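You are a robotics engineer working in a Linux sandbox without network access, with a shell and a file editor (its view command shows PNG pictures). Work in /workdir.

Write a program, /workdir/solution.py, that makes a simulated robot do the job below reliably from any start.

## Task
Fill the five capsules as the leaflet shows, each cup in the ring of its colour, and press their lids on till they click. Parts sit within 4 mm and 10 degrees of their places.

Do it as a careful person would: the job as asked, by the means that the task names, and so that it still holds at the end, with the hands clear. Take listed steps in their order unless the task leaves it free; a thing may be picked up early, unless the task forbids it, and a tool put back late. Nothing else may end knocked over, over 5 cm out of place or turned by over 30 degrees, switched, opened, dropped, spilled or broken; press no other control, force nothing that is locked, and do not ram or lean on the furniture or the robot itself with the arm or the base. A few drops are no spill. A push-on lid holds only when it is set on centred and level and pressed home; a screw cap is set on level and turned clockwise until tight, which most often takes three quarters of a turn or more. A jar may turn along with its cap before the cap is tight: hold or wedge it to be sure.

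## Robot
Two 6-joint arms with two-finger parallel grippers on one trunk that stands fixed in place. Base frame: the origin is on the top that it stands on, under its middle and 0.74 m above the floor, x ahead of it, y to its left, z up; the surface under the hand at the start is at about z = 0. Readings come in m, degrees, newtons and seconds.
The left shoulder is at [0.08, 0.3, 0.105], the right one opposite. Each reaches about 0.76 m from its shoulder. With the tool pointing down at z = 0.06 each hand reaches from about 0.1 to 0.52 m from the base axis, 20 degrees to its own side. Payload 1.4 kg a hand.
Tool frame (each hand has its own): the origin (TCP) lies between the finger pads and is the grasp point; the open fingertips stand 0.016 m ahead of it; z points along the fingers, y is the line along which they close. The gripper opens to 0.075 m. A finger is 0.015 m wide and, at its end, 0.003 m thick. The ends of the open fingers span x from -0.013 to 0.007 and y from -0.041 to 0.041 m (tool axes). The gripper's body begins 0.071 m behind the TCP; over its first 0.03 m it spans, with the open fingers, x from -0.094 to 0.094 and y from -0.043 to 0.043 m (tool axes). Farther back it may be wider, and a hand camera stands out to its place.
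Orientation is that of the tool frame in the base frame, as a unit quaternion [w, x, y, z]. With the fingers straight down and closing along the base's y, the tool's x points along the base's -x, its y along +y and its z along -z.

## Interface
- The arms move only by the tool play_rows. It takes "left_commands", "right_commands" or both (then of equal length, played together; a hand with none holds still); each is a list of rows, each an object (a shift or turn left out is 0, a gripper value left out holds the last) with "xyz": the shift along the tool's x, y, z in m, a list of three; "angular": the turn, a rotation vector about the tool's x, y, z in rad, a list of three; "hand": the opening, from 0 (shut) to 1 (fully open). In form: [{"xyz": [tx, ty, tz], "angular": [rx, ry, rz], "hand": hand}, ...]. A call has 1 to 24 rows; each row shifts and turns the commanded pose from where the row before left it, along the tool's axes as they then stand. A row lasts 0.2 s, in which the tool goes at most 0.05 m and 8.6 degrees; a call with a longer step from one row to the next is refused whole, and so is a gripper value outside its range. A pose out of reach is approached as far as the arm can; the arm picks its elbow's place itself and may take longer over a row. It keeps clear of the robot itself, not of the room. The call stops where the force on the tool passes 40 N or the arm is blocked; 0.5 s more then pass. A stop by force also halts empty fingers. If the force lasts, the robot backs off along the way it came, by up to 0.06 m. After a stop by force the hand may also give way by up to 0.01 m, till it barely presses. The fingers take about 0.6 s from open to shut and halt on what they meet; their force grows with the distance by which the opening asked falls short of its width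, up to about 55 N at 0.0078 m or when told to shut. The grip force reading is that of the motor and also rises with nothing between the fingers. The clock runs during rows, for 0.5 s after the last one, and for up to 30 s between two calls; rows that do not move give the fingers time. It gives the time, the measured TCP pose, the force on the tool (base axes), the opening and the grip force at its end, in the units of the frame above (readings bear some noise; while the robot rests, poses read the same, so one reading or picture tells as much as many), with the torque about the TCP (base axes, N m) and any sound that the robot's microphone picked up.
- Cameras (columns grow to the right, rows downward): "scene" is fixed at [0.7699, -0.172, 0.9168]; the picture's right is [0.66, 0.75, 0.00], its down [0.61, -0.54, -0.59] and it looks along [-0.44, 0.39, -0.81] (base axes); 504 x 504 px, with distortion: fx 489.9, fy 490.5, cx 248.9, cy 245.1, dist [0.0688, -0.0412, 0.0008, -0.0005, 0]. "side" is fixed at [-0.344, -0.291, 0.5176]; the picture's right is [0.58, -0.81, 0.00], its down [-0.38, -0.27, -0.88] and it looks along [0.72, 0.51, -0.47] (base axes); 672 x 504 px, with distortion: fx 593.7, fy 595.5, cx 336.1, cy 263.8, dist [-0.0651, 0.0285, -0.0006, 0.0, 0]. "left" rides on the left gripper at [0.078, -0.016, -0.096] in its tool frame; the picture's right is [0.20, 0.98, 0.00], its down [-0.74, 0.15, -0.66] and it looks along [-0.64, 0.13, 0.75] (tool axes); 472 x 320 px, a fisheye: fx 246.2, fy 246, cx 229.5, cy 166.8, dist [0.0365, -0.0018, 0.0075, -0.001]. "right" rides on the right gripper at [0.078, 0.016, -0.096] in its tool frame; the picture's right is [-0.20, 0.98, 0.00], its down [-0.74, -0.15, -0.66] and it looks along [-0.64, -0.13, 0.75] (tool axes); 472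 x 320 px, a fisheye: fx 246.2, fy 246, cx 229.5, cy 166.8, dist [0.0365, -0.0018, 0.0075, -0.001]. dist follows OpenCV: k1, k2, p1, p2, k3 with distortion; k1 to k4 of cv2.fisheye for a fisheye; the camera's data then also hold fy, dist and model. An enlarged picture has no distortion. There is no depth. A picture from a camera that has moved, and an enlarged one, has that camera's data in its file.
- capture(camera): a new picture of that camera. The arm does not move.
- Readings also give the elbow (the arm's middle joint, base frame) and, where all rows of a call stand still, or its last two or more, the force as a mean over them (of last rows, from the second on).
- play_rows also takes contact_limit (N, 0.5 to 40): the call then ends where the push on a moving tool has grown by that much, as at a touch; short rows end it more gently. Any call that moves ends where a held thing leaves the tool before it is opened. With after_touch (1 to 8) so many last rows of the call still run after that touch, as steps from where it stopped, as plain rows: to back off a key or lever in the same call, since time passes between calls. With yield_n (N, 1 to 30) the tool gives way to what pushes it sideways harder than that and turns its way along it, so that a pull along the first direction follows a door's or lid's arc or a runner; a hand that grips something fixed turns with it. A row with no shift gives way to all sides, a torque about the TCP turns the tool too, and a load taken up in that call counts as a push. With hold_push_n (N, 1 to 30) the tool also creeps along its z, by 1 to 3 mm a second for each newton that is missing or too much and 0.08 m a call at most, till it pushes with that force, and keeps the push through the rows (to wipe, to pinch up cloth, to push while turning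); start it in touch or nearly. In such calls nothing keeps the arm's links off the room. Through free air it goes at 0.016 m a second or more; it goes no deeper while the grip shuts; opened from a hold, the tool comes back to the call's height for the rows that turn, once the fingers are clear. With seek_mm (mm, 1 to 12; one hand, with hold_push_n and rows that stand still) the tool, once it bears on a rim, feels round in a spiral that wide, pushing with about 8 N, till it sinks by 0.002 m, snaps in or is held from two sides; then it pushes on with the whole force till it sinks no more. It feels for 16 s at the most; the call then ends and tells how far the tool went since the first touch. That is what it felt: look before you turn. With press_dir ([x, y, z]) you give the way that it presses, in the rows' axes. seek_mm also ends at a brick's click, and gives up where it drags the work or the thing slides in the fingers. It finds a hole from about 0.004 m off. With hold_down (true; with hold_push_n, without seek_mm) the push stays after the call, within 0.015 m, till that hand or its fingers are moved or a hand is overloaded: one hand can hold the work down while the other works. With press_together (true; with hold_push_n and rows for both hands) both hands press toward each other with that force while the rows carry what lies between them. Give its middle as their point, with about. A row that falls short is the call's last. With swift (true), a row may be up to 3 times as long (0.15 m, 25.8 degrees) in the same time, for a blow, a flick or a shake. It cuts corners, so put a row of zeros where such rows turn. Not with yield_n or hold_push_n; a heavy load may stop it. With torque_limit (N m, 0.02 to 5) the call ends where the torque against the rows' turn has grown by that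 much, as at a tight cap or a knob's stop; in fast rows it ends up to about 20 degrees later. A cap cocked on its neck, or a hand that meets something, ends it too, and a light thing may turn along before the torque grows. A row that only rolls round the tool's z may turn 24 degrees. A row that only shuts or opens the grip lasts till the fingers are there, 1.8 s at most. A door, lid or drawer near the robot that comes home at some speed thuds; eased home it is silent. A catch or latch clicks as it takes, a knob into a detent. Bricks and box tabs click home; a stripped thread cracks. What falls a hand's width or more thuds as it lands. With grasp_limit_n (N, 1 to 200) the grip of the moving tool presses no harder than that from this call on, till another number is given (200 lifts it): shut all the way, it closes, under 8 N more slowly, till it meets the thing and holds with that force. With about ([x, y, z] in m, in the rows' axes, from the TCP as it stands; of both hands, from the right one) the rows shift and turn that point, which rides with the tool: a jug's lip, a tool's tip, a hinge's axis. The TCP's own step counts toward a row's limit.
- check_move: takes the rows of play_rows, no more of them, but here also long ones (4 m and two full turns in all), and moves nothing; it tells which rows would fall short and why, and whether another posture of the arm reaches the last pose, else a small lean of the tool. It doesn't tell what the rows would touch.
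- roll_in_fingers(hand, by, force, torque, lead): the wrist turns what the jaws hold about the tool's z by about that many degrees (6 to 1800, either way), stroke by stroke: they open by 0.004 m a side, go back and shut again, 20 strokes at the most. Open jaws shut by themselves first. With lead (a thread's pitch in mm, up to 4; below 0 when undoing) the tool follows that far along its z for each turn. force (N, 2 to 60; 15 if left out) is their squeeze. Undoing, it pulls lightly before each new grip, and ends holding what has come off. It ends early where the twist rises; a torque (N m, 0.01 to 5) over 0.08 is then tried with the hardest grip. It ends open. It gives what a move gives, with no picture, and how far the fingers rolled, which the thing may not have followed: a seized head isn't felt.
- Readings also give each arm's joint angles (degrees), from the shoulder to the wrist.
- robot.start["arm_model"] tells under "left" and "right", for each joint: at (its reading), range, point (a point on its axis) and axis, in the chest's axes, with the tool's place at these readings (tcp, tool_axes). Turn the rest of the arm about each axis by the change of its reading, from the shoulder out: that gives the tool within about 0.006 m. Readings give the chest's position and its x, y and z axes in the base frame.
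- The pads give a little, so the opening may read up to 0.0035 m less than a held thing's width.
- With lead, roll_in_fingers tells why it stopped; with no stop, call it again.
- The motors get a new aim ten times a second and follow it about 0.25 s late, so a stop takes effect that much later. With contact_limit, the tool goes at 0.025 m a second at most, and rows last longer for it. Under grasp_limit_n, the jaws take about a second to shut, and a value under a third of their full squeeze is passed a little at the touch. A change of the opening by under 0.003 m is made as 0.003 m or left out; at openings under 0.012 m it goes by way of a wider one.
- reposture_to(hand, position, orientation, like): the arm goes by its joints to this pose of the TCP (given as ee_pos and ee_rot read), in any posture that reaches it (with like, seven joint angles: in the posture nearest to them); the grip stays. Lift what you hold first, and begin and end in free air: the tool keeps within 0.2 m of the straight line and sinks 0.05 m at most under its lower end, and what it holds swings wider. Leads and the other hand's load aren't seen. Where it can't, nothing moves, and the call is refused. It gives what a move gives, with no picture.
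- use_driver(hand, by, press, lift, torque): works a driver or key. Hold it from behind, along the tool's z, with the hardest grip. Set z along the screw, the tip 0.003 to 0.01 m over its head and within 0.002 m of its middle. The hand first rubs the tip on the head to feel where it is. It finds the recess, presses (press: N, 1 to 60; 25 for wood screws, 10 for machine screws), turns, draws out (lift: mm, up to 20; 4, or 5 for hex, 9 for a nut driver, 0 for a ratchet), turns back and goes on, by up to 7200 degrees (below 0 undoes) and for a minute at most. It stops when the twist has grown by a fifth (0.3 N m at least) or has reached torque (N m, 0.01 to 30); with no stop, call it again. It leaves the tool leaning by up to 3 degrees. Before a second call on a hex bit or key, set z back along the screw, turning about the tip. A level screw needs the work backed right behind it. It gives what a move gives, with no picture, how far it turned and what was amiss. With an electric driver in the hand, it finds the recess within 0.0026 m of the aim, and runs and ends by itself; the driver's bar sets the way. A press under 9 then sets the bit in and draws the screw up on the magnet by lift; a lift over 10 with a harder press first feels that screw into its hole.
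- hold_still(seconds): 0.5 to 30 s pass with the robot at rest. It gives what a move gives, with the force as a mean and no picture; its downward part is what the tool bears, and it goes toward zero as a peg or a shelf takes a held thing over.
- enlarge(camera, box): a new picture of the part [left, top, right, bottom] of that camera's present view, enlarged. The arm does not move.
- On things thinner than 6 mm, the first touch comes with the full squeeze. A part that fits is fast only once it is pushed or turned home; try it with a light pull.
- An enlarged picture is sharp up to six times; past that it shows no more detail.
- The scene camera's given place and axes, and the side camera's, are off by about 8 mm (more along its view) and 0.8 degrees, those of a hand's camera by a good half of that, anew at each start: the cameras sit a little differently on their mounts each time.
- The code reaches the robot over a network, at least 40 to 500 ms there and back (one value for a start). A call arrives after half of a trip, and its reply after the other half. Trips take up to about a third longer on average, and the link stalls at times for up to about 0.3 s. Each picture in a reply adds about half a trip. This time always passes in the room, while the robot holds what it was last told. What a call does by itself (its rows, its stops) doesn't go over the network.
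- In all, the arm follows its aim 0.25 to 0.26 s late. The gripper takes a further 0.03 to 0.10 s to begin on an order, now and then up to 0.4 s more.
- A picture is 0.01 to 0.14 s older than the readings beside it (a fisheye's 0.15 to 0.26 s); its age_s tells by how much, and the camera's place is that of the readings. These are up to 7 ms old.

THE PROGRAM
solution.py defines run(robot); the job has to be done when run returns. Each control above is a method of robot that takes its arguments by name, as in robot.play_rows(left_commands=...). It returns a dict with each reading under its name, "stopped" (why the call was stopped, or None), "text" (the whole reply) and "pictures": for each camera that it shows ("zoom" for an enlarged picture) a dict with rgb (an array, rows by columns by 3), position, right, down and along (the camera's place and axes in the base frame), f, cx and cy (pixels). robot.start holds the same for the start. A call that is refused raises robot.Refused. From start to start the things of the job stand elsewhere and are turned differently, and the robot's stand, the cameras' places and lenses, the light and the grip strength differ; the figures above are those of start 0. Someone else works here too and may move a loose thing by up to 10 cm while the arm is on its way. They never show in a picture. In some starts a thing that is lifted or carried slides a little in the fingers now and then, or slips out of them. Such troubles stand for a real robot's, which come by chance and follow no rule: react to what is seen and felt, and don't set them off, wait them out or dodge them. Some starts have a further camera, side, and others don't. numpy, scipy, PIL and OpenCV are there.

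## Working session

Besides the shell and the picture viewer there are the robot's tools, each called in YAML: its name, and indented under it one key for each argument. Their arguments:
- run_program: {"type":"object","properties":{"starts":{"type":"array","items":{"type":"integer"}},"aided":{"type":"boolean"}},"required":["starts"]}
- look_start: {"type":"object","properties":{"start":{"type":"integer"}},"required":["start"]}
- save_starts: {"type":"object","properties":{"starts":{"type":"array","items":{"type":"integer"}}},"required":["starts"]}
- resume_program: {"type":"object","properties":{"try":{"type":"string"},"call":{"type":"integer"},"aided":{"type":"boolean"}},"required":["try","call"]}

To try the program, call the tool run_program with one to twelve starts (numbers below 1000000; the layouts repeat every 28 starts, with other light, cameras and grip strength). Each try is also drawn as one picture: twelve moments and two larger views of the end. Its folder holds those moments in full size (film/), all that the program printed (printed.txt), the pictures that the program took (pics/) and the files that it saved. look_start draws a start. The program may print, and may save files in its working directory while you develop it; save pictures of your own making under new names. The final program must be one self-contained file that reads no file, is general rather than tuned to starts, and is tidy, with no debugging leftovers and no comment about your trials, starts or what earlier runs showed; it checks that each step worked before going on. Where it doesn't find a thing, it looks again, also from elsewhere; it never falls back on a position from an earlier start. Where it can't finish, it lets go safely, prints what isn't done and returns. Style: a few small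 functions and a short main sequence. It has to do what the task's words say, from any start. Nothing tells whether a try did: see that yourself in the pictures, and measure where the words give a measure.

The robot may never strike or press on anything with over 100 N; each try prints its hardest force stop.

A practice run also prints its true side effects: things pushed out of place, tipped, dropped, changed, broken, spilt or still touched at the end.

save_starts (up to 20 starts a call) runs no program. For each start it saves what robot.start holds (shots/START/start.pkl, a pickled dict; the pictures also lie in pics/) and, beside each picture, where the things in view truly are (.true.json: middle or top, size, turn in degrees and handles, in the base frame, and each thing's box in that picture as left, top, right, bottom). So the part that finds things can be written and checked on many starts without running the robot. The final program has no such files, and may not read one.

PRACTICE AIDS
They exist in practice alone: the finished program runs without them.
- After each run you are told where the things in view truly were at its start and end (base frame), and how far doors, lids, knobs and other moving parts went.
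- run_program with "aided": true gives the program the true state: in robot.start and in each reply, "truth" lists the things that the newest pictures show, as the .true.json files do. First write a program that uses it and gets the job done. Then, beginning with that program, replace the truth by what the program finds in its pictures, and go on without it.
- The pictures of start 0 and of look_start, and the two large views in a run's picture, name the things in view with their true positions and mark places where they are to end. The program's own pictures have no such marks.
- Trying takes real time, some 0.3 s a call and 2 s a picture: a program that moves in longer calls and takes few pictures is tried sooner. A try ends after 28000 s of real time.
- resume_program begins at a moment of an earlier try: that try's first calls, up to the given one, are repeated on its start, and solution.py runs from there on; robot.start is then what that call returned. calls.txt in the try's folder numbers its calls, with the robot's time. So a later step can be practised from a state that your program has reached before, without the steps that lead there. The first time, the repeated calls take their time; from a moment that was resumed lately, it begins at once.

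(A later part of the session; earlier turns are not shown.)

```bash
cd /workdir; cat p2_arm.py; cat main.py dev.py dbg.py
```

```text
# ---------------------------------------------------------------- the arm

def hand_axes(heading, tilt):
    """Fingers down, leaning by tilt towards the heading; the camera is on the side away from it."""
    return about_z(heading) @ turn([0, -np.radians(tilt), 0]) @ np.diag([-1., 1, -1])


def likeness(poses, others):
    a, b = (np.array([np.r_[p[:3, 3] / 0.35, p[:3, :3].ravel() / 2.5] for p in group]) for group in (poses, others))
    return np.exp(-((a[:, None] - b) ** 2).sum(2))


class Arm:
    """The left arm, moved in the frame of the fitted parts; it learns how far its readings are off that frame."""
    JOINTS = [0, 1, 3, 4, 5, 6]
    STICTION = np.radians([0.47, 1.35, 1.1, 1.1, 1.05, 0.8])    # by which each joint trails its command
    SCATTER = np.radians([0.15, 0.15, 0.22, 0.15, 0.13, 0.13])  # with which it comes to rest
    STIFFNESS = np.array([80, 80, 80, 10, 10, 10])            # N m per rad
    SLACK = np.radians([5, 5, 39, 5, 5, 8])                   # kept from the joints' ends and a stretched elbow

    def __init__(self, robot):
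        model, chest = robot.start['arm_model']['left'], np.array(robot.start['chest position'])
        self.robot, self.reading = robot, robot.start
        self.rest = np.radians(model['at'])[self.JOINTS]
        self.limits = np.radians(model['range'])[self.JOINTS].T
        self.points = np.array(model['point'])[self.JOINTS] + chest
        self.axes = np.array([axis / np.linalg.norm(axis) for axis in np.array(model['axis'])[self.JOINTS]])
        self.rest_pose = pose_of(model['tcp'] + chest, turn(turn_of(np.array(model['tool_axes']).T)))
        self.command = self.goal = self.read_pose()
        self.lag, self.sag = self.STICTION.copy(), np.zeros(6)
        self.backlash, self.slop = np.zeros(6), np.zeros(6)   # the gears' play, and where in it each joint stands
        self.seen_at, self.errors, self.weights = [], [], None

    def read_pose(self):
        w, x, y, z = self.reading['left_ee_rot']
        return pose_of(self.reading['left_ee_pos'], Rotation.from_quat([x, y, z, w]).as_matrix())

    def motors(self):
        return self.inverse(self.read_pose(), np.radians(self.reading['left_joint angles'])[self.JOINTS])[0]

    def joints(self):
        return self.motors() + self.slop

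    def with_slop(self, read_pose):
        return nudged(read_pose, self.forward(self.motors())[1] @ self.slop)

    @property
    def pose(self):
        return nudged(self.with_slop(self.read_pose()), self.error_at(self.goal))

    @property
    def opening(self):
        return self.reading['left_opening']

    def learn(self, true_pose, read_pose):
        self.goal = true_pose
        self.seen_at.append(true_pose)
        self.errors.append(difference(true_pose, self.with_slop(read_pose)))
        kernel = 1 + likeness(self.seen_at, self.seen_at)
        self.weights = np.linalg.solve(kernel + 0.02 * np.eye(len(kernel)), self.errors)

    def error_at(self, pose):
        """A smooth fit to all errors seen so far, which passes through the last one."""
        if not self.errors:
            return np.zeros(6)
        alike = likeness([pose, self.seen_at[-1]], self.seen_at)
        there, last = (1 + alike) @ self.weights
        return there + (self.errors[-1] - last) * alike[0, -1] ** 6

    def as_read(self, pose):
        return nudged(pose, -self.error_at(pose))

    def forward(self, joints):
        """The tool's pose and its Jacobian."""
        chain, axes, points = np.eye(4), [], []
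        for axis, point, angle in zip(self.axes, self.points, joints - self.rest):
            axes.append(chain[:3, :3] @ axis)
            points.append(placed(chain, point))
            chain = chain @ nudged(np.eye(4), np.r_[0, 0, 0, axis * angle], point)
        pose = chain @ self.rest_pose
        return pose, np.c_[np.cross(axes, pose[:3, 3] - points), axes].T

    def inverse(self, pose, joints):
        """The joints that come nearest to a pose, and by how much they miss it."""
        scale = np.array([1, 1, 1, 0.2, 0.2, 0.2])
        for _ in range(30):
            reached, jacobian = self.forward(joints)
            miss, jacobian = difference(pose, reached) * scale, jacobian * scale[:, None]
            if np.linalg.norm(miss) < 1e-5:
                break
            step = np.linalg.solve(jacobian.T @ jacobian + 1e-5 * np.eye(6), jacobian.T @ miss)
            joints = np.clip(joints + step * min(1, 0.4 / np.abs(step).max()), *self.limits)
        return joints, np.linalg.norm(miss)

    def reaches(self, pose):
        joints, miss = self.inverse(self.as_read(pose), self.rest)
        slack = np.minimum(joints - self.limits[0], self.limits[1] - joints)
        return miss < MM and np.all(slack > self.SLACK)

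    def azimuth(self, position):
        return bearing(position - self.points[0])

    def within_reach(self, pose):
        """The pose, leant outward as far as the arm needs to get there."""
        axis = about_z(self.azimuth(pose[:3, 3])) @ [0, -1, 0]
        for lean in range(0, 40, 3):
            leant = nudged(pose, np.r_[0, 0, 0, axis * np.radians(lean)])
            if self.reaches(leant):
                return leant
        raise Trouble('that is out of reach')

    def play(self, commands, **options):
        """Take the commanded pose through these poses, then let the arm come to rest."""
        rows = []
        for command in commands:
            step = difference(command, self.command)
            count = steps_for(step, 0.045, 8)
            for _ in range(count):
                shift, angular = step.reshape(2, 3) @ self.command[:3, :3] / count
                rows.append({'xyz': shift.tolist(), 'angular': angular.tolist()})
                self.command = nudged(self.command, step / count)
        for first in range(0, len(rows), 24):
            self.reading = self.robot.play_rows(left_commands=rows[first:first + 24], **options)
            if self.reading['stopped']:
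                reason = self.reading['stopped']
                self.anchor()
                raise Trouble(reason)

    def anchor(self):
        """Make the place where the arm stands its commanded one; rows alone let the command drift."""
        self.command = self.forward(self.motors() + self.sag)[0]
        self.reading = self.robot.reposture_to(
            hand='left', position=self.command[:3, 3].tolist(), like=self.reading['left_joint angles'],
            orientation=np.roll(Rotation.from_matrix(self.command[:3, :3]).as_quat(), 1).tolist())

    def follow(self, path, free=True):
        """Go through these joint angles, commanding each joint ahead by as much as it trails, then slacken."""
        start, way, commands = self.joints(), np.zeros(6), []
        for joints, after in zip([start] + path, path):
            way = np.where(np.abs(after - joints) > np.radians(0.02), np.sign(after - joints), way)
            commands += [] if commands else [joints + 0.7 * way * self.lag]
            commands.append(after + way * (self.lag + self.backlash / 2))
        commands += [commands[-1], commands[-1], path[-1]]
        self.play([self.forward(np.clip(joints + self.sag, *self.limits))[0] for joints in commands])
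        linked = start if len(path) == 1 else path[-1] - way * np.minimum(np.abs(path[-1] - path[-3:][0]), 0.02)
        self.slop = np.clip(linked - self.motors(), -self.backlash / 2, self.backlash / 2)
        if free:
            short = np.clip(path[-1] + way * self.backlash / 2 - self.motors(), -0.015, 0.015) * np.abs(way)
            self.sag += 0.15 * short
            self.lag = np.clip(self.lag + 0.1 * short * way, self.STICTION / 2, self.STICTION * 2)

    def go(self, *goals, pace=0.03, free=True):
        """Move along straight lines; free is false if the hand may meet something."""
        path, here = [self.joints()], self.with_slop(self.read_pose())
        for goal in goals:
            step = difference(self.as_read(goal), here)
            count = steps_for(step, pace, 6)
            for share in [*np.arange(1, count) / count, *([1 - 0.3 / count] if goal is goals[-1] else []), 1]:
                path.append(self.inverse(nudged(here, step * share), path[-1])[0])
            here = nudged(here, step)
        self.goal = goals[-1]
        self.follow(path[1:], free)

    def trim(self, goal, free=True):
        """A small move; joints that would add more scatter than they mend are left where they stick."""
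        joints, miss = self.joints(), weighed(goal, difference(goal, self.pose))
        jacobian, options = weighed(goal, self.forward(joints)[1]), []
        for used in itertools.product((0, 1), repeat=6):
            step = np.linalg.lstsq(jacobian * used, miss, rcond=1e-6)[0]
            scatter = np.sum((jacobian * self.SCATTER * used) ** 2)
            options.append((np.sum((jacobian @ step - miss) ** 2) + scatter, step))
        self.goal = goal
        step = min(options, key=lambda option: option[0])[1]
        count = steps_for(miss * (1, 1, 1, 0, 0, 0), 0.003, 1)
        if step.any():
            self.follow([joints + step * (k + 1) / count for k in range(count)], free)

    def settle(self, goal, tolerance):
        """Go to a pose near by, and trim till the readings say that the arm is there."""
        if distance(goal, self.pose) > 5 * MM:
            self.go(goal, pace=0.01)
        for _ in range(4):
            if distance(goal, self.pose) > tolerance:
                self.trim(goal)

    def press(self, pose, point, forces):
        """Stand at a pose and bear straight down on a point, with one of these forces after the other."""
        joints = self.inverse(self.as_read(pose), self.joints())[0]
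        torque = self.forward(joints)[1].T @ np.r_[0, 0, -1, np.cross(point - pose[:3, 3], [0, 0, -1])]
        lead = self.sag + np.sign(torque) * self.lag * (0, 1, 1, 0, 0, 0)
        self.goal = pose
        self.play([self.forward(joints + lead + torque * force / self.STIFFNESS)[0] for force in forces])

    def grip(self, opening, force=20):
        rows = [{'hand': float(min(opening / FULL_OPENING, 1))}, {}]
        self.reading = self.robot.play_rows(left_commands=rows, grasp_limit_n=force)


def steps_for(step, shift, degrees):
    return max(1, int(np.ceil(max(np.linalg.norm(step[:3]) / shift, np.degrees(np.linalg.norm(step[3:])) / degrees))))


def weighed(tool, step):
    """A step of the tool as a shift at the fingertips, its height and its turn counting less."""
    shift = step[:3] + np.cross(step[3:], 0.02 * tool[:3, 2], axis=0)
    return np.diag([1, 1, 0.6, 0.03, 0.03, 0.02]) @ np.concatenate([shift, step[3:]])


def distance(tool, other):
    return np.linalg.norm(weighed(tool, difference(tool, other)))
def run(robot):
    cell=Cell(Spy(robot));truth(cell)
    cell.calibrate();cell.survey();dump(cell);save(cell,'survey');print(np.degrees(cell.arm.backlash).round(2).tolist())
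    job(cell)
def job(cell):
    colours=sorted(LEAFLET,key=lambda c:-size(*cell.rings[c].position-cell.arm.points[0]))
    for step,done in((set_cup,lambda c:cell.cups[c].settled),(put_toy,lambda c:cell.toys[c].settled),(close_capsule,lambda c:False)):
        for c in list(colours):
            if done(c): continue
            ok=attempt(cell,step,c);truth(cell);save(cell,'%s %s %s'%(step.__name__,c,ok))
            if not ok:
                colours.remove(c)
                if cell.held: return
    cell.travel(cell.around_shoulder(30,.13));truth(cell)
    verdict(cell)

# ================= dev harness
import pickle, os, time
np.set_printoptions(precision=1,suppress=True,linewidth=200)
U=np.array([1e3]*3+[57.3]*3)
class Spy:
    def __init__(s,robot): s.__dict__.update(r=robot,n=0,last=None)
    def __getattr__(s,k):
        f=getattr(s.r,k)
        if k in('start','Refused'): return f
        def g(**a):
            s.n+=1;r=f(**a)
            with open('log.pkl','ab') as o: pickle.dump((s.n,k,a,{q:x for q,x in r.items() if q!='pictures'}),o)
            if k=='enlarge': s.zoom=r['pictures']['zoom']
            if r.get('truth'): s.truth=r['truth']
            if k not in('enlarge','capture'):
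                s.last=r
                extra=[l for l in r['text'].split('\n') if not l.startswith(('left_','right_','chest','time','left joints','right joints'))]
                if r['stopped'] or any(w in r['text'].lower() for w in('sound','click','thud','heard')): print('  [%d] TEXT'%s.n,extra)
            return r
        return g
_look=Cell.look
def look(s,*a,**k):
    t0=time.process_time();goal=s.arm.goal;pre=s.arm.pose;was={t:t.pose is not None for t in s.things}
    st=state(s);v=_look(s,*a,**k);n=s.robot.n
    pickle.dump((st,{k:x for k,x in s.arm.reading.items() if k!='pictures'},s.robot.zoom),open('look%03d.pkl'%n,'wb'))
    inv=s.seen_in(v)
    print(' [%d] look %.1fs miss'%(n,time.process_time()-t0),difference(goal,s.arm.pose)*U,'jump',difference(s.arm.pose,pre)*U,
      ('hold %s m%.2f'%(np.r_[s.hold[:3,3]*1e3,(s.held.pose[:2,2])*57.3],s.held.match) if s.held else ''),
      ' '.join(('+' if t.pose is not None else '-')+t.name for t in s.things if was[t]!=(t.pose is not None)),
      ' '.join('%s?%.2f'%(t.name,t.match) for t in inv if t.match<.45 and t.shown>.4))
    cv2.imwrite('L%03d.jpg'%n,overlay(v,s.standing()+([s.held] if s.held else []))[...,::-1])
    return v
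Cell.look=look
_grip=Arm.grip
def grip(s,o,*a):
    _grip(s,o,*a);print(' [%d] grip %.1f -> %.1f mm, %.1f N'%(s.robot.n,o*1e3,s.opening*1e3,s.reading['left_grip_force']))
Arm.grip=grip
def state(cell):
    return pickle.dumps(dict(cell={k:v for k,v in cell.__dict__.items() if k not in('robot','arm','things','rings','cups','toys','lids','held','lid_of')},lid_of={c:cell.things.index(l) for c,l in cell.lid_of.items()},arm={k:v for k,v in cell.arm.__dict__.items() if k not in('reading','robot')},
      things=[{k:v for k,v in t.__dict__.items() if k!='shape'} for t in cell.things],held=cell.things.index(cell.held) if cell.held else None))
def save(cell,tag):
    open('state%03d.pkl'%cell.robot.n,'wb').write(state(cell))
    print('== %s: call %d, t=%.0f'%(tag,cell.robot.n,cell.arm.reading['time']))
def build(st):
    d=pickle.loads(st)
    class R: start=pickle.load(open('/workdir/shots/1/start.pkl','rb'))
    cell=Cell(R);cell.__dict__.update(d['cell']);cell.arm.__dict__.update(d['arm'])
    for t,e in zip(cell.things,d['things']): t.__dict__.update(e)
    cell.lid_of={c:cell.things[i] for c,i in d.get('lid_of',{}).items()}
    cell.held=None if d['held'] is None else cell.things[d['held']]
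    return cell
def restore(robot,run,n):
    cell=build(open('/workdir/runs/%s/state%03d.pkl'%(run,n),'rb').read())
    cell.robot=cell.arm.robot=Spy(robot);cell.robot.n=n
    cell.arm.reading=cell.robot.hold_still(seconds=0.5)
    if cell.arm.lag.ndim>1: cell.arm.lag=Arm.STICTION.copy();cell.arm.sag=np.zeros(6);cell.arm.anchor()
    return cell
def dump(cell):
    if cell.rings['green'].pose is None: return
    R=about_z(cell.holder_yaw());o=cell.rings['pink'].position-R@[0,.032,0]
    print('MAP yaw %.1f'%cell.holder_yaw(),'; '.join('%s %s'%(t.name,'?' if t.pose is None else str(((t.position-o)@R)[:2]*1e3)+(' %.0f'%wrapped(yaw_of(t.pose)-cell.holder_yaw()) if t.shape.symmetry else '')) for t in cell.things))

_trim=Arm.trim
def trim(s,goal,*a,**k):
    b=difference(goal,s.pose)*U;_trim(s,goal,*a,**k)
    if VERBOSE: print('      trim',b[:3],'->',difference(goal,s.pose)*U)
Arm.trim=trim
VERBOSE=False

def true(cell,name):
    t=cell.robot.capture(camera='scene')['truth'];t=t['things'] if isinstance(t,dict) else t
    t=[x for x in t if name in x['name']]
    if not t:
        t=cell.robot.capture(camera='left')['truth'];t=t['things'] if isinstance(t,dict) else t;t=[x for x in t if name in x['name']]
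    return np.array([*np.array(t[0]['centre'])*1e3,t[0]['yaw'],t[0]['tilt']]) if t else np.full(5,np.nan)

def truth(cell,names=None,tag=''):
    r=cell.robot.capture(camera='scene');t=r.get('truth')
    if not t: return
    t=t['things'] if isinstance(t,dict) else t
    old=getattr(cell.robot,'_t',None) if False else TRUE.get('t')
    key=lambda x:(x['name'],tuple(x['centre']),round(x['yaw']),x['tilt'])
    seen=TRUE.setdefault('seen',set());new=[x for x in t if key(x) not in seen];first=not seen;seen.update(map(key,t))
    if not first: print('   TRUE',tag,'; '.join('%s %s y%.0f t%s'%(x['name'].replace(' capsule',''),np.array(x['centre'])*1e3,x['yaw'],x['tilt']) for x in new))
TRUE={}
_inspect=Cell.inspect
def inspect(s,t,goal):
    r=_inspect(s,t,goal);print('   inspect',t.name,r,'m%.2f s%.2f'%(t.match,t.shown));return r
Cell.inspect=inspect
_recover=Cell.recover
def recover(s):
    print('TROUBLE call',s.robot.n,'held',s.held and s.held.name,'tool',s.arm.pose[:3,3]*1e3,'opening',s.arm.opening)
    save(s,'trouble');_recover(s);truth(s,tag='after trouble')
Cell.recover=recover
def verdict(cell):
    t=cell.robot.capture(camera='scene').get('truth')
    if not t: return
    t=t['things'] if isinstance(t,dict) else t
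    print('END',' '.join('%s%s'%(x['name'].replace(' capsule','').replace(' ','_'),(np.array(x['centre'])*1e3).astype(int).tolist()) for x in t if 'lid' in x['name']).replace(', ',','))
_release=Cell.release
def release(s,gap,pose):
    t=s.held;est=difference(t.pose,pose)*U
    T=getattr(s.robot,'truth',None) if 'truth' in s.robot.__dict__ else None
    if T:
        T=T['things'] if isinstance(T,dict) else T
        T=[x for x in T if t.name.split()[-1] in x['name'] and t.name.split()[0] in x['name']]
        T=sorted(T,key=lambda x:-x['centre'][2])[:1]
    print('   release',t.name,'est',est,'true',['%s y%.0f t%s'%(np.array(x['centre'])*1e3,x['yaw'],x['tilt']) for x in T or []])
    _release(s,gap,pose)
Cell.release=release
def overlay(view, things, rgb=None):
    I=np.clip(255*view.image**.75,0,255).astype(np.uint8).copy()
    things=[t for t in things if t.pose is not None and in_view(view,t)]
    near=Scenery(view,things)
    for t in things:
        for e,P,n in outline(view,t,near):
            for u in view.project(P): cv2.circle(I,tuple(u.round().astype(int)),1,(0,255,255),-1)
        u=view.project(t.position); cv2.putText(I,'%d'%(100*t.match),tuple(u.round().astype(int)),0,0.45,(0,0,0),3); cv2.putText(I,'%d'%(100*t.match),tuple(u.round().astype(int)),0,0.45,(255,255,255),1)
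    cv2.drawContours(I,cv2.findContours(np.uint8(view.hand<1),cv2.RETR_LIST,cv2.CHAIN_APPROX_SIMPLE)[0],-1,(255,0,255),1)
    return I
```

```bash
cd /workdir; cat p3_job.py
```

```text
# ---------------------------------------------------------------- finding the parts

CLOSE_BOX, WIDE_BOX, FINGER_BOX = [101, 0, 361, 260], [76, 0, 396, 320], [131, 50, 331, 250]
SIDE_BOXES = [[11, 0, 271, 260], [191, 0, 451, 260]]
TRAVEL_HEIGHT = 0.13
GRIP_FORCE = 15


def freedom(thing, xy, yaw):
    return FIXED if thing.settled or thing.shown < 0.4 else spread(xy, 0.1, 0.1, yaw)


class Cell:
    """The arm, its camera and what is known of the parts."""

    def __init__(self, robot):
        self.robot, self.arm = robot, Arm(robot)
        self.rings = {colour: Thing(f'{colour} ring', colour, SHAPES['ring'], PLATE) for colour in LEAFLET}
        self.cups = {colour: Thing(f'{colour} cup', colour, SHAPES['cup']) for colour in LEAFLET}
        self.toys = {colour: Thing(toy, TOY_COLOURS[toy], SHAPES[toy]) for colour, toy in LEAFLET.items()}
        self.lids = [Thing('lid', 'white', SHAPES['lid']) for _ in LEAFLET]
        self.things = [*self.rings.values(), *self.cups.values(), *self.lids, *self.toys.values()]
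        self.lid_of, self.spots = {}, []
        self.held = self.hold = self.white = self.mount = self.told_mount = None

    def shot(self, box):
        return self.robot.enlarge(camera='left', box=box)['pictures']['zoom']

    def around_shoulder(self, azimuth, height):
        centre = self.arm.points[0] * (1, 1, 0)
        return pose_of(centre + about_z(azimuth) @ (0.3, 0, height), hand_axes(azimuth, 0))

    def calibrate(self):
        """Find the camera's colour cast, and its place on the hand by the outline of the fingers."""
        for azimuth in (30, 45, 15):
            self.arm.go(self.around_shoulder(azimuth, 0.12))
            shot = self.shot(FINGER_BOX)
            self.white = white_of(shot['rgb'])
            view = View(shot, self.white)
            view.pose = self.told_mount = np.linalg.inv(self.arm.read_pose()) @ view.pose
            tips = Thing('fingertips', 'dark', Shape(finger_shape(self.arm.opening).parts[::3], 0, 0), pose=np.eye(4))
            fit(view, {tips: FIXED}, spread(8, 8, 0.5, 0.5), reaches=(60, 60, 40, 40, 20, 20, 10, 10, 6, 4, 3, 3))
            self.mount = view.pose
            if tips.match > 0.75:
                return
        raise Trouble("the fingers can't be made out in the hand camera")

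    def view(self, box):
        """A new picture, with the camera where it is expected, and the tool's pose as read at that moment."""
        view = View(self.shot(box), self.white)
        read = view.pose @ np.linalg.inv(self.told_mount)
        view.pose = nudged(read, self.arm.error_at(self.arm.goal)) @ self.mount
        view.hand = self.fingers_in(view)
        if self.held:
            self.held.pose = self.tool_of(view) @ self.hold
            view.hand = np.minimum(view.hand, distance_map(view, self.held, 0, 5))
        return view, read

    def tool_of(self, view):
        return view.pose @ np.linalg.inv(self.mount)

    def fingers_in(self, view):
        return distance_map(view, Thing('fingers', 'dark', finger_shape(self.arm.opening), pose=self.tool_of(view)), 0, 4)

    def standing(self):
        """The things whose place is known, but for the held one and the toys that are in their cups."""
        return [thing for thing in self.things
                if thing.pose is not None and thing is not self.held and not (thing.settled and thing.shape.drop)]

    def seen_in(self, view):
        return [thing for thing in self.standing() if in_view(view, thing)]

    def holder_yaw(self):
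        left, right = self.rings['green'].pose, self.rings['blue'].pose
        return 0 if left is None or right is None else bearing(right[:3, 3] - left[:3, 3])

    def look(self, box=CLOSE_BOX, refit_held=True):
        """Take a picture and bring the hand's pose and those of the parts in view up to date."""
        view, read = self.view(box)
        if self.seen_in(view):
            self.register(view, self.seen_in(view))
        found = self.search_doubtful(view)
        known = self.seen_in(view)
        spreads = {thing: freedom(thing, 10 if thing in found else 1.5, 8) for thing in known}
        before = {thing: thing.pose for thing in known}
        fit(view, spreads, spread(4, 4, 1, 1), known)
        for thing in known:
            thing.pose = thing.pose if thing.match > 0.4 else before[thing]
        if any(thing.match > 0.5 and thing.shown > 0.3 for thing in known):
            self.arm.learn(self.tool_of(view), read)
        if self.held:
            self.held.pose = self.tool_of(view) @ self.hold
            if not self.grips(self.held):
                raise Trouble(f'the {self.held.name} has slipped out')
            if refit_held:
                self.follow_held(view, known)
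        return view

    def register(self, view, known):
        """Fit the camera to the known things."""
        expected = view.pose
        for reach in (0.02, 0.04):
            view.pose = expected.copy()
            view.pose[:3, 3] -= best_shift(view, known, Scenery(view, known), reach)
            fit(view, dict.fromkeys(known, FIXED), spread(6, 6, 1.5, 1.5), known, (16, 12, 8))
            fit(view, {thing: freedom(thing, 1, 5) for thing in known}, spread(4, 4, 1, 1), known, (8, 6, 4))
            if sum(thing.match * thing.shown for thing in known) > 0.4 * sum(thing.shown for thing in known):
                break

    def search_doubtful(self, view):
        """Search the picture for the things that are missing or don't fit it well; returns those found."""
        doubtful = {thing: (thing.pose, thing.cover) for thing in self.seen_in(view)
                    if not thing.settled and thing.shown > 0.6 and thing.match < 0.5}
        for thing in doubtful:
            thing.pose = None
        found, board = [], board_in(view)
        for thing in self.things:
            if thing.pose is None and not thing.settled:
                search(view, thing, self.seen_in(view), board, self.holder_yaw())
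                if thing.pose is not None:
                    found.append(thing)
                elif thing in doubtful and doubtful[thing][1] > 0.6:
                    thing.pose, thing.match = doubtful[thing][0], 0
        return found

    def follow_held(self, view, known):
        """Refit the held thing, which may have slid; the picture tells little about its distance."""
        thing, view.hand = self.held, self.fingers_in(view)
        depth = 0.6 if thing.shape.radius > 20 else 0.2
        behind = [other for other in known if distance_to(view, other) > distance_to(view, thing)]
        fit(view, {thing: spread(3, depth, 1.5, 1.5)}, FIXED, behind, (14, 10, 6, 4, 3, 3), view.pose[:3, :3])
        if thing.match > 0.4:
            self.hold = np.linalg.inv(self.tool_of(view)) @ thing.pose
        thing.pose = self.tool_of(view) @ self.hold

    def find_board(self):
        """Points along the middle of the board, from a sweep of wide pictures."""
        ground = np.stack(np.meshgrid(np.arange(-0.1, 0.8, 0.005), np.arange(-0.45, 0.9, 0.005), [BOARD]), -1)[:, :, 0]
        wood = np.zeros(ground.shape[:2], bool)
        for azimuth in (10, -30, -70):
            self.arm.go(self.around_shoulder(azimuth, 0.16))
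            view, _ = self.view(WIDE_BOX)
            wood |= (sample(view.masks['wood'], view.project(ground)) > 0.5) & (view.local(ground)[..., 2] > 0.05)
        count, labels, stats, _ = cv2.connectedComponentsWithStats(np.uint8(wood))
        if count < 2:
            raise Trouble("the board isn't in sight")
        points = ground[labels == 1 + stats[1:, cv2.CC_STAT_AREA].argmax()]
        middle = points.mean(0)
        axis = np.linalg.svd(points - middle, full_matrices=False)[2][0]
        first, last = np.percentile((points - middle) @ axis, [8, 92])
        spots = [middle + axis * along for along in np.linspace(first, last, int((last - first) / 0.11) + 2)]
        self.spots = sorted(spots, key=self.arm.azimuth)

    def look_at(self, spot, outward=0, boxes=(WIDE_BOX,)):
        shoulder, heading = self.arm.points[0] * (1, 1, 0), self.arm.azimuth(spot)
        radius = np.clip(np.linalg.norm((spot - shoulder)[:2]) + outward, 0.22, 0.51)
        position = shoulder + about_z(heading) @ (radius, 0, TRAVEL_HEIGHT)
        self.arm.go(self.arm.within_reach(pose_of(position, hand_axes(heading, 5))))
        for box in boxes:
            self.look(box)

    def measure_backlash(self):
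        """Come to one pose from both sides and see how the hand's true place differs."""
        arm = self.arm
        joints, loose = arm.joints(), [0, 3, 4, 5]
        for side in (1, -1):
            arm.follow([joints + np.radians(side * offset) for offset in (1, 2, 2, 1, 0.4, 0)])
            self.look()
        scale = np.array([1, 1, 1, 0.3, 0.3, 0.3])
        jacobian, gap = arm.forward(joints)[1] * scale[:, None], (arm.errors[-2] - arm.errors[-1]) * scale
        arm.backlash[loose] = np.clip(np.linalg.lstsq(jacobian[:, loose], gap)[0], 0, np.radians(0.8))

    def survey(self):
        """Find the holder, which sets the frame for all else, then the loose parts."""
        self.find_board()
        self.look_at(self.spots[len(self.spots) // 2], -0.02)
        for ring in self.rings.values():
            self.locate(ring)
        middle = np.mean([ring.position for ring in self.rings.values()], axis=0)
        for outward in (-0.03, 0):
            self.look_at(middle, outward, [CLOSE_BOX])
        self.measure_backlash()
        for ring in self.rings.values():
            ring.settled = True
        self.find_board()
        for spot in self.spots:
            self.look_at(spot, -0.015)

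    def locate(self, thing):
        """Look along the board, beginning near by, and then beside it, till the thing's place is known."""
        for outward, boxes in ((-0.015, [WIDE_BOX]), (-0.06, SIDE_BOXES), (0.04, SIDE_BOXES)):
            here = self.arm.pose[:3, 3]
            for spot in sorted(self.spots, key=lambda spot: np.linalg.norm(spot - here)):
                if thing.pose is not None:
                    return
                self.look_at(spot, outward, boxes)
        if thing.pose is None:
            raise Trouble(f"the {thing.name} can't be found")

    def inspect(self, thing, goal):
        """Look at a thing that was just let go; returns the step from its goal to it, in mm and degrees."""
        view = self.look()
        thing.pose = goal
        known = self.seen_in(view)
        if thing.shape.drop:
            position = goal[:3, 3] + best_shift(view, [thing], Scenery(view, known), 0.009)
            best_fit(view, thing, turned_poses(thing, position, yaw_of(goal)), spread(3, 0.3, 0.3, 15), known, 0.4)
        else:
            best_fit(view, thing, [goal], spread(2, 1, 6, 1), known, 0.2)
        if thing.match < 0.4:
            thing.pose, thing.floor = None, BOARD
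        step = difference(thing.place, goal)
        return np.r_[step[:3] / MM, np.degrees(step[3:])]

    # ------------------------------------------------------------ handling

    def clearance(self, tool, opening, apart_from):
        """The least gap between the fingers or the camera at this pose and the things that stand around."""
        side = opening / MM / 2
        fingers = [(x, y * (side + thick), 16 - up) for y in (-1, 1)
                   for up, back, thick in ((0, -5, 3), (12, -15, 5), (24, -25, 7)) for x in (7, back / 2, back)]
        points = placed(tool, np.array(fingers + [(94, y, -80) for y in (-40, -16, 10)]) * MM)
        gaps = [np.maximum(np.linalg.norm((points - thing.position)[:, :2], axis=1) - thing.shape.radius * MM,
                           points[:, 2] - thing.position[2] - thing.shape.height * MM).min()
                for thing in self.standing() if thing is not apart_from]
        return min(gaps + [1])

    def plan_grasp(self, thing, goal):
        """The tool's pose in the thing's frame: within reach at both ends, clear of neighbours, facing outward."""
        shape, options = thing.shape, []
        for heading in shape.headings:
            for tilt in range(12 if shape.radius > 20 else 20, 44, 3):
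                axes = hand_axes(heading, tilt)
                grasp = pose_of((shape.grip - axes @ (0.8, 0, 16)) * MM, axes)
                off = abs(wrapped(yaw_of(thing.place) + heading - self.arm.azimuth(thing.position)))
                gap = self.clearance(thing.place @ grasp, open_width(thing), thing)
                options.append((off / 8 + tilt + 4 * max(0, 7 - gap / MM), grasp))
        for _, grasp in sorted(options, key=lambda option: option[0]):
            ends = [thing.place @ grasp] + ([goal @ grasp] if shape.symmetry else [])
            if all(self.arm.reaches(raised(end, up)) for end in ends for up in (0.025, 0)):
                return grasp
        raise Trouble(f"the {thing.name} can't be reached")

    def travel(self, target, height=TRAVEL_HEIGHT):
        """Up, across and to above a pose."""
        self.arm.anchor()
        here = self.arm.pose
        stops = [here] if np.linalg.norm(difference(target, here)[:2]) > 0.02 and here[2, 3] < height - 0.015 else []
        self.arm.go(*[self.arm.within_reach(raised(pose, height - pose[2, 3])) for pose in stops + [target]])

    def steer(self, target, tolerance, looks=3, refit_held=True):
        """Go to a pose given as a function of what is seen, looking and correcting till the hand is there."""
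        for _ in range(looks):
            aim = target()
            self.arm.settle(aim, tolerance)
            self.look(refit_held=refit_held)
            if distance(target(), aim) > 12 * MM:
                raise Trouble('a part has moved')
            if distance(target(), self.arm.pose) < 1.3 * tolerance:
                break

    def pick(self, thing, goal):
        if self.held is thing:
            return
        self.locate(thing)
        self.arm.grip(open_width(thing))
        self.travel(thing.place @ self.plan_grasp(thing, goal()))
        view = self.look()
        if thing.shape.symmetry and thing.shown > 0.6:
            poses = turned_poses(thing, thing.position, self.holder_yaw())
            best_fit(view, thing, poses, spread(3, 0.1, 0.1, 20), self.seen_in(view), 0.5)
        grasp = self.plan_grasp(thing, goal())
        if np.linalg.norm(weighed(thing.place, difference(thing.place @ grasp, self.arm.pose))[[0, 1, 5]]) > 20 * MM:
            self.travel(thing.place @ grasp)
            self.look()
        above = (thing.shape.height - thing.shape.grip[2] + 8) * MM
        self.steer(lambda: raised(thing.place @ grasp, above), 2 * MM)
        self.steer(lambda: thing.place @ grasp, 1.2 * MM)
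        expected = thing.place
        self.arm.grip(0, GRIP_FORCE)
        if not self.grips(thing):
            raise Trouble(f"the fingers didn't get hold of the {thing.name}")
        self.look()
        self.held, self.hold = thing, np.linalg.inv(self.arm.pose) @ (expected if thing.pose is None else thing.pose)

    def grips(self, thing):
        return -8 < self.arm.opening / MM - thing.shape.width < 3

    def carry(self, goal, above, tolerance):
        """Bring the held thing to stand over its goal; returns the function that gives the tool's pose there."""
        def tool(height):
            pose = goal()
            if not self.held.shape.symmetry:
                heading = self.arm.azimuth(pose[:3, 3]) + 180 - yaw_of(np.linalg.inv(self.hold))
                pose = pose_of(pose[:3, 3], about_z(heading))
            return raised(pose, height) @ np.linalg.inv(self.hold)
        self.travel(tool(0))
        self.look()
        self.steer(lambda: tool(above), tolerance, 4)
        return tool

    def release(self, gap, pose):
        """Ease the grip first, since a tight one kicks the thing as it opens."""
        for force in (6, 3, 1):
            self.arm.grip(0, force)
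        self.arm.grip(self.arm.opening + gap, 1)
        self.held.floor, self.held.pose, self.held = pose[2, 3], pose, None

    def rise(self, height, pace=0.012):
        self.arm.go(self.arm.within_reach(raised(self.arm.pose, height)), pace=pace)

    def recover(self):
        """After a trouble: see whether the fingers still hold something, and get clear of the parts."""
        if self.held and not self.grips(self.held):
            self.held.pose, self.held.floor, self.held = None, BOARD, None
        if not self.held:
            self.arm.grip(min(self.arm.opening + 0.008, FULL_OPENING))
        self.travel(self.arm.pose)
        self.look()


def open_width(thing):
    return (thing.shape.width + 11) * MM


def size(*parts):
    return float(np.linalg.norm(parts))


# ---------------------------------------------------------------- the leaflet's steps

def set_cup(cell, colour):
    cup, ring, arm = cell.cups[colour], cell.rings[colour], cell.arm

    def goal():
        return pose_of(ring.position)
    cell.pick(cup, goal)
    tool = cell.carry(goal, 0.012, 1 * MM)
    arm.go(tool(0.003), pace=0.004, free=False)
    arm.press(tool(0), ring.position, [0, 1, 1, 1])
    arm.anchor()
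    cell.release(0.009, goal())
    cell.rise(0.035)
    x, y, z, roll, pitch, _ = cell.inspect(cup, goal())
    if size(x, y) > 3 or z > 3 or size(roll, pitch) > 7:
        raise Trouble(f"the {cup.name} isn't down in its ring")
    cup.pose, cup.settled = goal(), True


def put_toy(cell, colour):
    toy, cup, arm = cell.toys[colour], cell.cups[colour], cell.arm

    def goal():
        yaw = yaw_of(toy.place)
        yaw += wrapped(cell.holder_yaw() - yaw, toy.shape.symmetry) if toy.shape.symmetry else 0
        return pose_of(cup.position + (0, 0, CUP_FLOOR), about_z(yaw))
    cell.pick(toy, goal)
    tool = cell.carry(goal, 0.03, 1 * MM)
    arm.go(tool(toy.shape.drop * MM), pace=0.004, free=False)
    cell.look(refit_held=False)
    if size(*(toy.position - cup.position)[:2]) > 1.3 * MM:
        level = arm.pose[2, 3]
        cell.steer(lambda: raised(tool(0), level - tool(0)[2, 3]), 1 * MM, 2, refit_held=False)
    place = goal()
    cell.release(0.0035, place)
    toy.settled = True
    cell.rise(0.009, 0.004)
    arm.grip(arm.opening - 0.005)
    cell.rise(0.025)
    azimuth = arm.azimuth(cup.position)
    arm.go(arm.within_reach(pose_of(cup.position + about_z(azimuth) @ [0.035, 0, 0.09], hand_axes(azimuth, 0))))
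    try:
        x, y, _, _, _, turned = cell.inspect(toy, place)
        if size(x, y) > 3.5 or abs(turned) > 8:
            print(f'the {toy.name} is {size(x, y):.1f} mm and {turned:.0f} degrees off')
    except Trouble as trouble:
        print(trouble)


def set_lid(cell, lid, cup):
    arm = cell.arm

    def goal():
        return pose_of(cup.position + (0, 0, LID_SEAT))
    cell.pick(lid, goal)
    tool = cell.carry(goal, 0.010, 0.7 * MM)
    arm.go(tool(0.003), pace=0.004, free=False)
    arm.press(tool(0), goal()[:3, 3], [0, 1, 1, 1])
    arm.anchor()
    cell.look()
    x, y, z = (lid.position - goal()[:3, 3]) / MM
    print('   lid before release', np.array([x, y, z]), tilt_of(lid.pose).round(1))
    if size(x, y) > 2 or z > 4:
        raise Trouble(f"the lid doesn't go down on the {cup.name}")
    cell.release(0.009, goal())
    cell.rise(0.035)
    x, y, z, roll, pitch, _ = cell.inspect(lid, goal())
    if size(x, y) > 2.5 or size(roll, pitch) > 5:
        raise Trouble(f"the lid doesn't sit level on the {cup.name}")
    lid.pose, lid.settled = goal(), True


def press_lid(cell, lid, cup):
    arm, top = cell.arm, lid.position + (0, 0, lid.shape.height * MM)
    axes = hand_axes(arm.azimuth(top), 3)

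    def on_top(height):
        return pose_of(top + (0, 0, height) - axes @ (0.0008, 0, 0.016), axes)
    arm.grip(0)
    cell.steer(lambda: on_top(0.008), 1.2 * MM)
    arm.go(on_top(0.002), pace=0.004, free=False)
    for force in (8, 14, 18, 21, 25, 29, 34):
        arm.press(on_top(0), top, np.linspace(0 if force == 8 else force - 3, force, 3).tolist() + [force] * 2)
        snapped = 'heard' in arm.reading['text']
        if snapped:
            break
    arm.press(on_top(0), top, np.linspace(force, 0, 6))
    arm.anchor()
    cell.rise(0.03)
    if not snapped:
        raise Trouble(f"the lid didn't click on the {cup.name}")


def close_capsule(cell, colour):
    cup = cell.cups[colour]
    if colour not in cell.lid_of:
        spare = [lid for lid in cell.lids if lid not in cell.lid_of.values()]
        cell.lid_of[colour] = max(spare, key=lambda lid: 0 if lid.pose is None else size(*lid.position - cup.position))
    lid = cell.lid_of[colour]
    if not lid.settled:
        set_lid(cell, lid, cup)
    press_lid(cell, lid, cup)


def attempt(cell, step, colour):
    for _ in range(4):
        try:
            step(cell, colour)
            return True
        except Trouble as trouble:
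            print(f'{step.__name__} {colour}: {trouble}')
            cell.recover()
    return False
```

```bash
cd /workdir; for f in ev.py ev2.py ev3.py sh2.py replay.py t11.py; do echo "--- $f"; cat $f; done; ls runs | tail -12; ls runs/029* | head -30; nproc; free -g
```

```text
--- ev.py
import sys,re
for run in sys.argv[1].split(','):
    lo,hi=(map(int,sys.argv[2].split('-')) if len(sys.argv)>2 else (0,9999));full=len(sys.argv)>3
    print('#####',run);n=0
    for l in open(f'runs/{run}/printed.txt'):
        l=l.rstrip()
        m=re.match(r'\s*\[(\d+)\]',l)
        if m: n=int(m.group(1))
        if not l.strip() or not lo<=n<=hi: continue
        if ' look ' in l and not full:
            ch=re.findall(r' [+-](?:lid|\w+ ring|\w+ cup|die|car|duck|ball|star)',l)
            if ch: print(' [%d]'%n,''.join(ch))
        elif ' grip ' in l and not full: continue
        elif l.strip() in('TRUE','TRUE after trouble') or l.startswith('== trouble'): continue
        else: print(re.sub(r'\s+',' ',l).replace('. ',' ').replace('.]',']')[:330])
--- ev2.py
import sys,re,glob
pat=sys.argv[2]
for d in sorted(glob.glob('runs/%s_start*'%sys.argv[1])):
    f=d+'/log.txt'
    import os
    L=open(f if os.path.exists(f) else d+'/printed.txt').read().split('\n');print('#',d[5:]);n=0
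    for l in L:
        m=re.match(r'\s*\[(\d+)\]',l)
        if m: n=int(m.group(1))
        if re.search(pat,l): print(' ',n,re.sub(r'\s+',' ',l).replace('. ',' ').replace('.]',']').replace('[ ','[').replace(' ]',']').replace("['",'').replace("']",'')[:int(sys.argv[3]) if len(sys.argv)>3 else 150])
--- ev3.py
import sys,re,glob,os,numpy as np
# toy drops: estimate at release, truth at release, truth after, inspect
def nums(s): return [float(x) for x in re.findall(r'-?\d+\.?\d*',s)]
C=dict(duck='green',die='pink',car='blue',star='red',ball='yellow');SY=dict(duck=360,die=90,car=360,star=72,ball=1)
R={k:[] for k in C}
for d in sorted(sum((glob.glob('runs/%s_start*'%a) for a in sys.argv[1].split(',')),[])):
    f=d+'/log.txt';L=open(f if os.path.exists(f) else d+'/printed.txt').read().split('\n');cup={};cur=None;n=0
    for l in L:
        m=re.match(r'\s*\[(\d+)\]',l)
        if m: n=int(m.group(1))
        m=re.match(r'\s*release (duck|die|car|star|ball) est (\[.*?\]) true (.*)',l)
        if m: cur=dict(name=m.group(1),est=nums(m.group(2)),held=nums(m.group(3)),run=d[5:].replace('start',''),n=n,cup=cup.get(C[m.group(1)]))
        if cur and 'inspect '+cur['name'] in l: cur['insp']=nums(l)
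        if 'TRUE' in l:
            for p in l.split(';'):
                m=re.search(r'(\w+) cup (.*)',p)
                if m: cup[m.group(1)]=nums(m.group(2))
            if cur:
                a=[nums(p[p.index('['):]) for p in l.split(';') if cur['name'] in p]
                cur['after']=a[0] if a else None;cur['cup']=cup.get(C[cur['name']]);R[cur['name']].append(cur);cur=None
w=lambda a,p:(a+p/2)%p-p/2
for k,rs in R.items():
    print(k)
    for r in rs:
        c=np.array(r['cup'][:2]);f=lambda a:'(%+d,%+d) z%d y%+d t%d'%(*(a[:2]-c),a[2],w(a[3]+135,SY[k]),a[4]) if a else '?'
        e=r['est'];i=r.get('insp')
        print('  %-7s %3d est(%+.1f,%+.1f,%.1f) y%+.0f | held %-22s| after %-22s| insp %s'%(r['run'],r['n'],*e[:3],w(e[5],SY[k]),f(r['held']),f(r['after']),'(%+.1f,%+.1f) y%+.0f m%.2f'%(*i[:2],w(i[5],SY[k]),i[6]) if i else '?'))
--- sh2.py
import sys,cv2
from mont import mont
ims=[]
for a in sys.argv[1:]:
    run,ns=a.split(':')
    for n in ns.split(','):
        I=cv2.imread(f'runs/{run}/L{int(n):03d}.jpg')[...,::-1].copy();cv2.putText(I,run.split('start')[1]+':'+n,(5,465),0,0.7,(255,255,0),2);ims.append(I)
mont(ims,min(len(ims),3 if len(ims)<=9 else 4),'v/a.png')
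--- replay.py
import sys,glob
exec(''.join(open(f).read() for f in('p1_vision.py','p2_arm.py','p3_job.py','dbg.py','dev.py')))
from mont import mont
def load(run,n):
    st,rd,shot=pickle.load(open(f'/workdir/runs/{run}/look{n:03d}.pkl','rb'))
    cell=build(st);cell.arm.reading=rd;cell.shot=lambda box:shot
    return cell
def relook(run,n):
    cell=load(run,n);return cell,_look(cell)
if __name__=='__main__':
    ims=[]
    for a in sys.argv[1:]:
        run,n=a.split(':');cell,v=relook(run,int(n));ims.append(overlay(v,cell.things))
        print(a,[(t.name,round(float(t.match),2),round(float(t.shown),2)) for t in cell.things if t.pose is not None and in_view(v,t)])
    mont(ims,min(3,len(ims)),'v/a.png')
--- t11.py
from replay import *
def looks(run,name,held=False):
    out=[]
    for f in sorted(glob.glob(f'runs/{run}/look*.pkl')):
        n=int(f.split('look')[-1][:-4]);c=load(run,n);t=[t for t in c.things if t.name==name][0]
        if t.pose is not None and t.floor==BOARD and np.linalg.norm(c.arm.goal[:2,3]-t.position[:2])<.02 and c.held is None: out.append(n)
    return out
def crop(c,v,t,half=55,Z=3,model=True):
    u=v.project(t.position+[0,0,t.shape.height*.0005]);x0,y0=np.clip(u-half,0,472-2*half).astype(int)
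    I=cv2.resize(np.uint8(np.clip(v.image[y0:y0+2*half,x0:x0+2*half]**.7,0,1)*255),None,fx=Z,fy=Z,interpolation=cv2.INTER_CUBIC)
    if model:
        for e,P,u in silhouettes(v,t): cv2.polylines(I,[np.int32(((u-[x0,y0]+.5)*Z).round())],True,(0,255,255),1)
    return I
if __name__=='__main__':
    ims=[]
    for run in('025_start12','025_start8','025_start5'):
        for name in('duck','car'):
            L=looks(run,name);print(run,name,L)
            for n in L[:3]:
                c,v=relook(run,n);t=[t for t in c.things if t.name==name][0]
                if t.pose is None: continue
                print(n,'%.0f %.2f'%(yaw_of(t.pose)-c.holder_yaw(),t.match),end='; ');ims.append(crop(c,v,t))
            print()
    mont(ims,6,'v/a.png')
025_start8
026_start8
027_start8
028_start8
029_start10
029_start16
029_start17
029_start18
029_start20
029_start23
029_start24
029_start6
runs/029_start10:
L011.jpg
L013.jpg
L015.jpg
L017.jpg
L019.jpg
L027.jpg
L029.jpg
L031.jpg
L033.jpg
L035.jpg
L037.jpg
L039.jpg
L043.jpg
L046.jpg
L052.jpg
L054.jpg
L057.jpg
L062.jpg
L067.jpg
L076.jpg
L081.jpg
L084.jpg
L087.jpg
L091.jpg
L093.jpg
L096.jpg
L099.jpg
L102.jpg
L111.jpg
2
               total        used        free      shared  buff/cache   available
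Mem:               3           0           3           0           0           3
Swap:              0           0           0
```

```bash
cd /workdir; python3 ev3.py 029
```

```text
duck
  029_10  240 est(-0.1,-0.9,8.6) y-0 | held (-5,-1) z51 y+46 t39  | after (-8,+0) z43 y+53 t50  | insp (-4.3,-0.1) y+36 m0.42
  029_16  267 est(-0.7,-0.1,6.4) y-0 | held (-3,-4) z53 y+0 t2    | after (-2,-5) z42 y+2 t0    | insp (-2.5,-4.3) y+3 m0.58
  029_17  208 est(+0.2,+0.5,7.5) y+0 | held (+0,-1) z50 y-1 t3    | after (+0,+0) z42 y-3 t0    | insp (-0.1,-0.1) y-1 m0.64
  029_18  224 est(+0.2,+0.1,5.4) y-0 | held (+1,-2) z49 y-2 t1    | after (+0,-1) z42 y-1 t0    | insp (+0.1,-1.9) y-0 m0.68
  029_20  255 est(-0.6,-0.1,5.2) y+0 | held (-3,-2) z48 y-5 t5    | after (-2,-2) z42 y-13 t0   | insp (-1.0,-2.6) y-13 m0.62
  029_23  249 est(+0.1,+1.1,8.6) y-0 | held (+0,+0) z52 y-2 t1    | after (-3,-2) z42 y-2 t0    | insp (-3.4,-2.6) y-0 m0.72
  029_24  259 est(-0.0,+0.4,1.6) y-0 | held (+107,+105) z17 y+0 t0| after (+107,+105) z17 y+0 t0| insp ?
  029_6   239 est(-0.4,-0.5,10.7) y-2 | held (+0,-2) z54 y+1 t2    | after (+0,-2) z42 y+1 t0    | insp (-1.0,-2.6) y+2 m0.59
die
  029_10  272 est(-1.4,-0.6,9.6) y+0 | held (-2,+0) z49 y+0 t0    | after (-3,+0) z40 y-1 t0    | insp ?
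  029_16  314 est(-0.0,-1.4,10.8) y-0 | held (-1,+0) z52 y+0 t1    | after (-1,+0) z40 y+0 t0    | insp ?
  029_17  239 est(-0.5,+1.2,8.8) y+0 | held (-1,+1) z49 y+1 t1    | after (-1,+1) z40 y+0 t0    | insp (-0.9,+1.4) y+0 m0.68
  029_18  259 est(-0.2,+1.3,12.3) y+0 | held (-1,+1) z53 y+0 t2    | after (+0,+0) z40 y-1 t0    | insp ?
  029_20  291 est(-1.2,-0.4,8.5) y-0 | held (-3,+1) z49 y+0 t2    | after (-3,+2) z40 y-4 t0    | insp (-3.2,+1.0) y-5 m0.75
  029_23  278 est(+0.1,-0.6,10.8) y+0 | held (+0,-1) z50 y+0 t1    | after (+0,-2) z40 y+0 t0    | insp ?
  029_24  300 est(+1.9,+0.5,1.3) y-1 | held (+2,+0) z41 y+2 t0    | after (+31,-16) z92 y+17 t16| insp ?
  029_6   271 est(+0.2,+0.8,9.0) y-0 | held (+0,+2) z49 y+0 t1    | after (+0,+2) z40 y+0 t0    | insp (+0.5,+1.1) y-1 m0.62
car
  029_10  304 est(-0.7,+0.5,6.0) y+0 | held (+1,+0) z47 y-1 t0    | after (+1,+0) z39 y-1 t0    | insp (-0.7,-2.7) y-2 m0.53
  029_16  359 est(-0.5,+0.1,8.1) y-0 | held (-2,-1) z49 y+0 t2    | after (-1,-1) z39 y+0 t0    | insp (-1.1,+4.4) y-89 m0.47
  029_17  273 est(-0.5,-0.3,8.3) y-0 | held (-2,+0) z50 y+8 t2    | after (-3,-2) z39 y-8 t0    | insp ?
  029_18  290 est(-0.6,-0.5,7.7) y+1 | held (+0,-1) z48 y+5 t2    | after (-1,+0) z39 y+10 t0   | insp ?
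  029_20  324 est(-0.1,-0.3,8.1) y-0 | held (+1,-2) z48 y-2 t1    | after (+1,-3) z40 y-3 t7    | insp ?
  029_23  320 est(+0.4,+0.5,9.7) y+0 | held (+0,+0) z51 y+1 t1    | after (+1,+0) z39 y+1 t0    | insp ?
  029_6   307 est(-0.6,-0.2,8.3) y+1 | held (+0,+2) z49 y+7 t7    | after (+2,+3) z39 y+5 t0    | insp ?
star
  029_10  334 est(+0.4,-0.1,23.7) y-0 | held (+1,-1) z61 y+0 t1    | after (+1,-1) z39 y+1 t0    | insp (+1.2,-0.2) y+2 m0.61
  029_16  395 est(+0.0,-0.6,18.9) y+0 | held (+0,-2) z57 y+0 t1    | after (+1,-2) z39 y+1 t0    | insp (+1.4,+0.2) y+0 m0.50
  029_17  308 est(+0.2,+1.6,20.9) y-1 | held (+3,+0) z58 y+0 t1    | after (+2,-2) z39 y-3 t0    | insp (+1.8,-0.4) y-3 m0.57
  029_18  331 est(+2.0,+0.9,22.3) y+0 | held (+5,+1) z60 y+0 t2    | after (+6,+0) z39 y+1 t0    | insp (+5.1,+1.1) y+1 m0.54
  029_20  356 est(-0.5,+2.3,20.7) y+0 | held (+0,+0) z56 y-1 t1    | after (+1,+0) z39 y-2 t0    | insp ?
  029_23  348 est(-0.5,-0.2,20.9) y+0 | held (+1,-1) z59 y+0 t1    | after (+1,-1) z39 y+0 t0    | insp (+1.1,+0.2) y+0 m0.62
  029_24  382 est(+1.2,-0.3,20.0) y+0 | held (+1,-1) z58 y+1 t0    | after (+2,+0) z39 y+3 t0    | insp (+1.9,+0.6) y+3 m0.54
  029_6   340 est(+0.3,+0.1,20.8) y+2 | held (+1,-1) z59 y+2 t1    | after (+1,-1) z39 y+1 t0    | insp (+1.3,+0.7) y+1 m0.62
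ball
  029_10  378 est(-1.3,-0.8,22.2) y+0 | held (-2,+0) z63 y+0 t113  | after (-7,+0) z42 y+0 t114  | insp (-5.6,-0.9) y+0 m0.66
  029_16  437 est(+0.5,-0.3,19.9) y+0 | held (+1,+0) z64 y+0 t1    | after (+1,-1) z42 y+0 t0    | insp (+0.2,-0.6) y-0 m0.91
  029_17  339 est(-0.9,+1.2,19.2) y+0 | held (+1,+0) z62 y+0 t0    | after (+1,+0) z42 y+0 t0    | insp (+0.0,+0.7) y+0 m0.94
  029_18  374 est(+0.3,+1.3,19.3) y+0 | held (+1,+1) z62 y+0 t1    | after (+1,+1) z42 y+0 t0    | insp (+1.1,+0.9) y-0 m0.83
  029_20  396 est(-1.1,+1.4,18.5) y+0 | held (-1,+2) z62 y+0 t1    | after (+2,-5) z43 y+0 t31   | insp (+2.8,-5.3) y+0 m0.94
  029_23  386 est(-1.1,+0.1,20.5) y+0 | held (+7,-2) z59 y+0 t1    | after (+6,-2) z43 y+0 t1    | insp (+5.7,-1.8) y-0 m0.92
  029_24  431 est(+1.0,+1.6,18.8) y+0 | held (-176,-55) z62 y+0 t1 | after (-176,-55) z39 y+0 t0 | insp (+0.0,+1.3) y+0 m0.99
  029_6   388 est(+0.4,+0.7,21.1) y+0 | held (+2,+0) z64 y+0 t3    | after (+2,+0) z42 y+0 t0    | insp (+1.1,-0.1) y-0 m0.97
```

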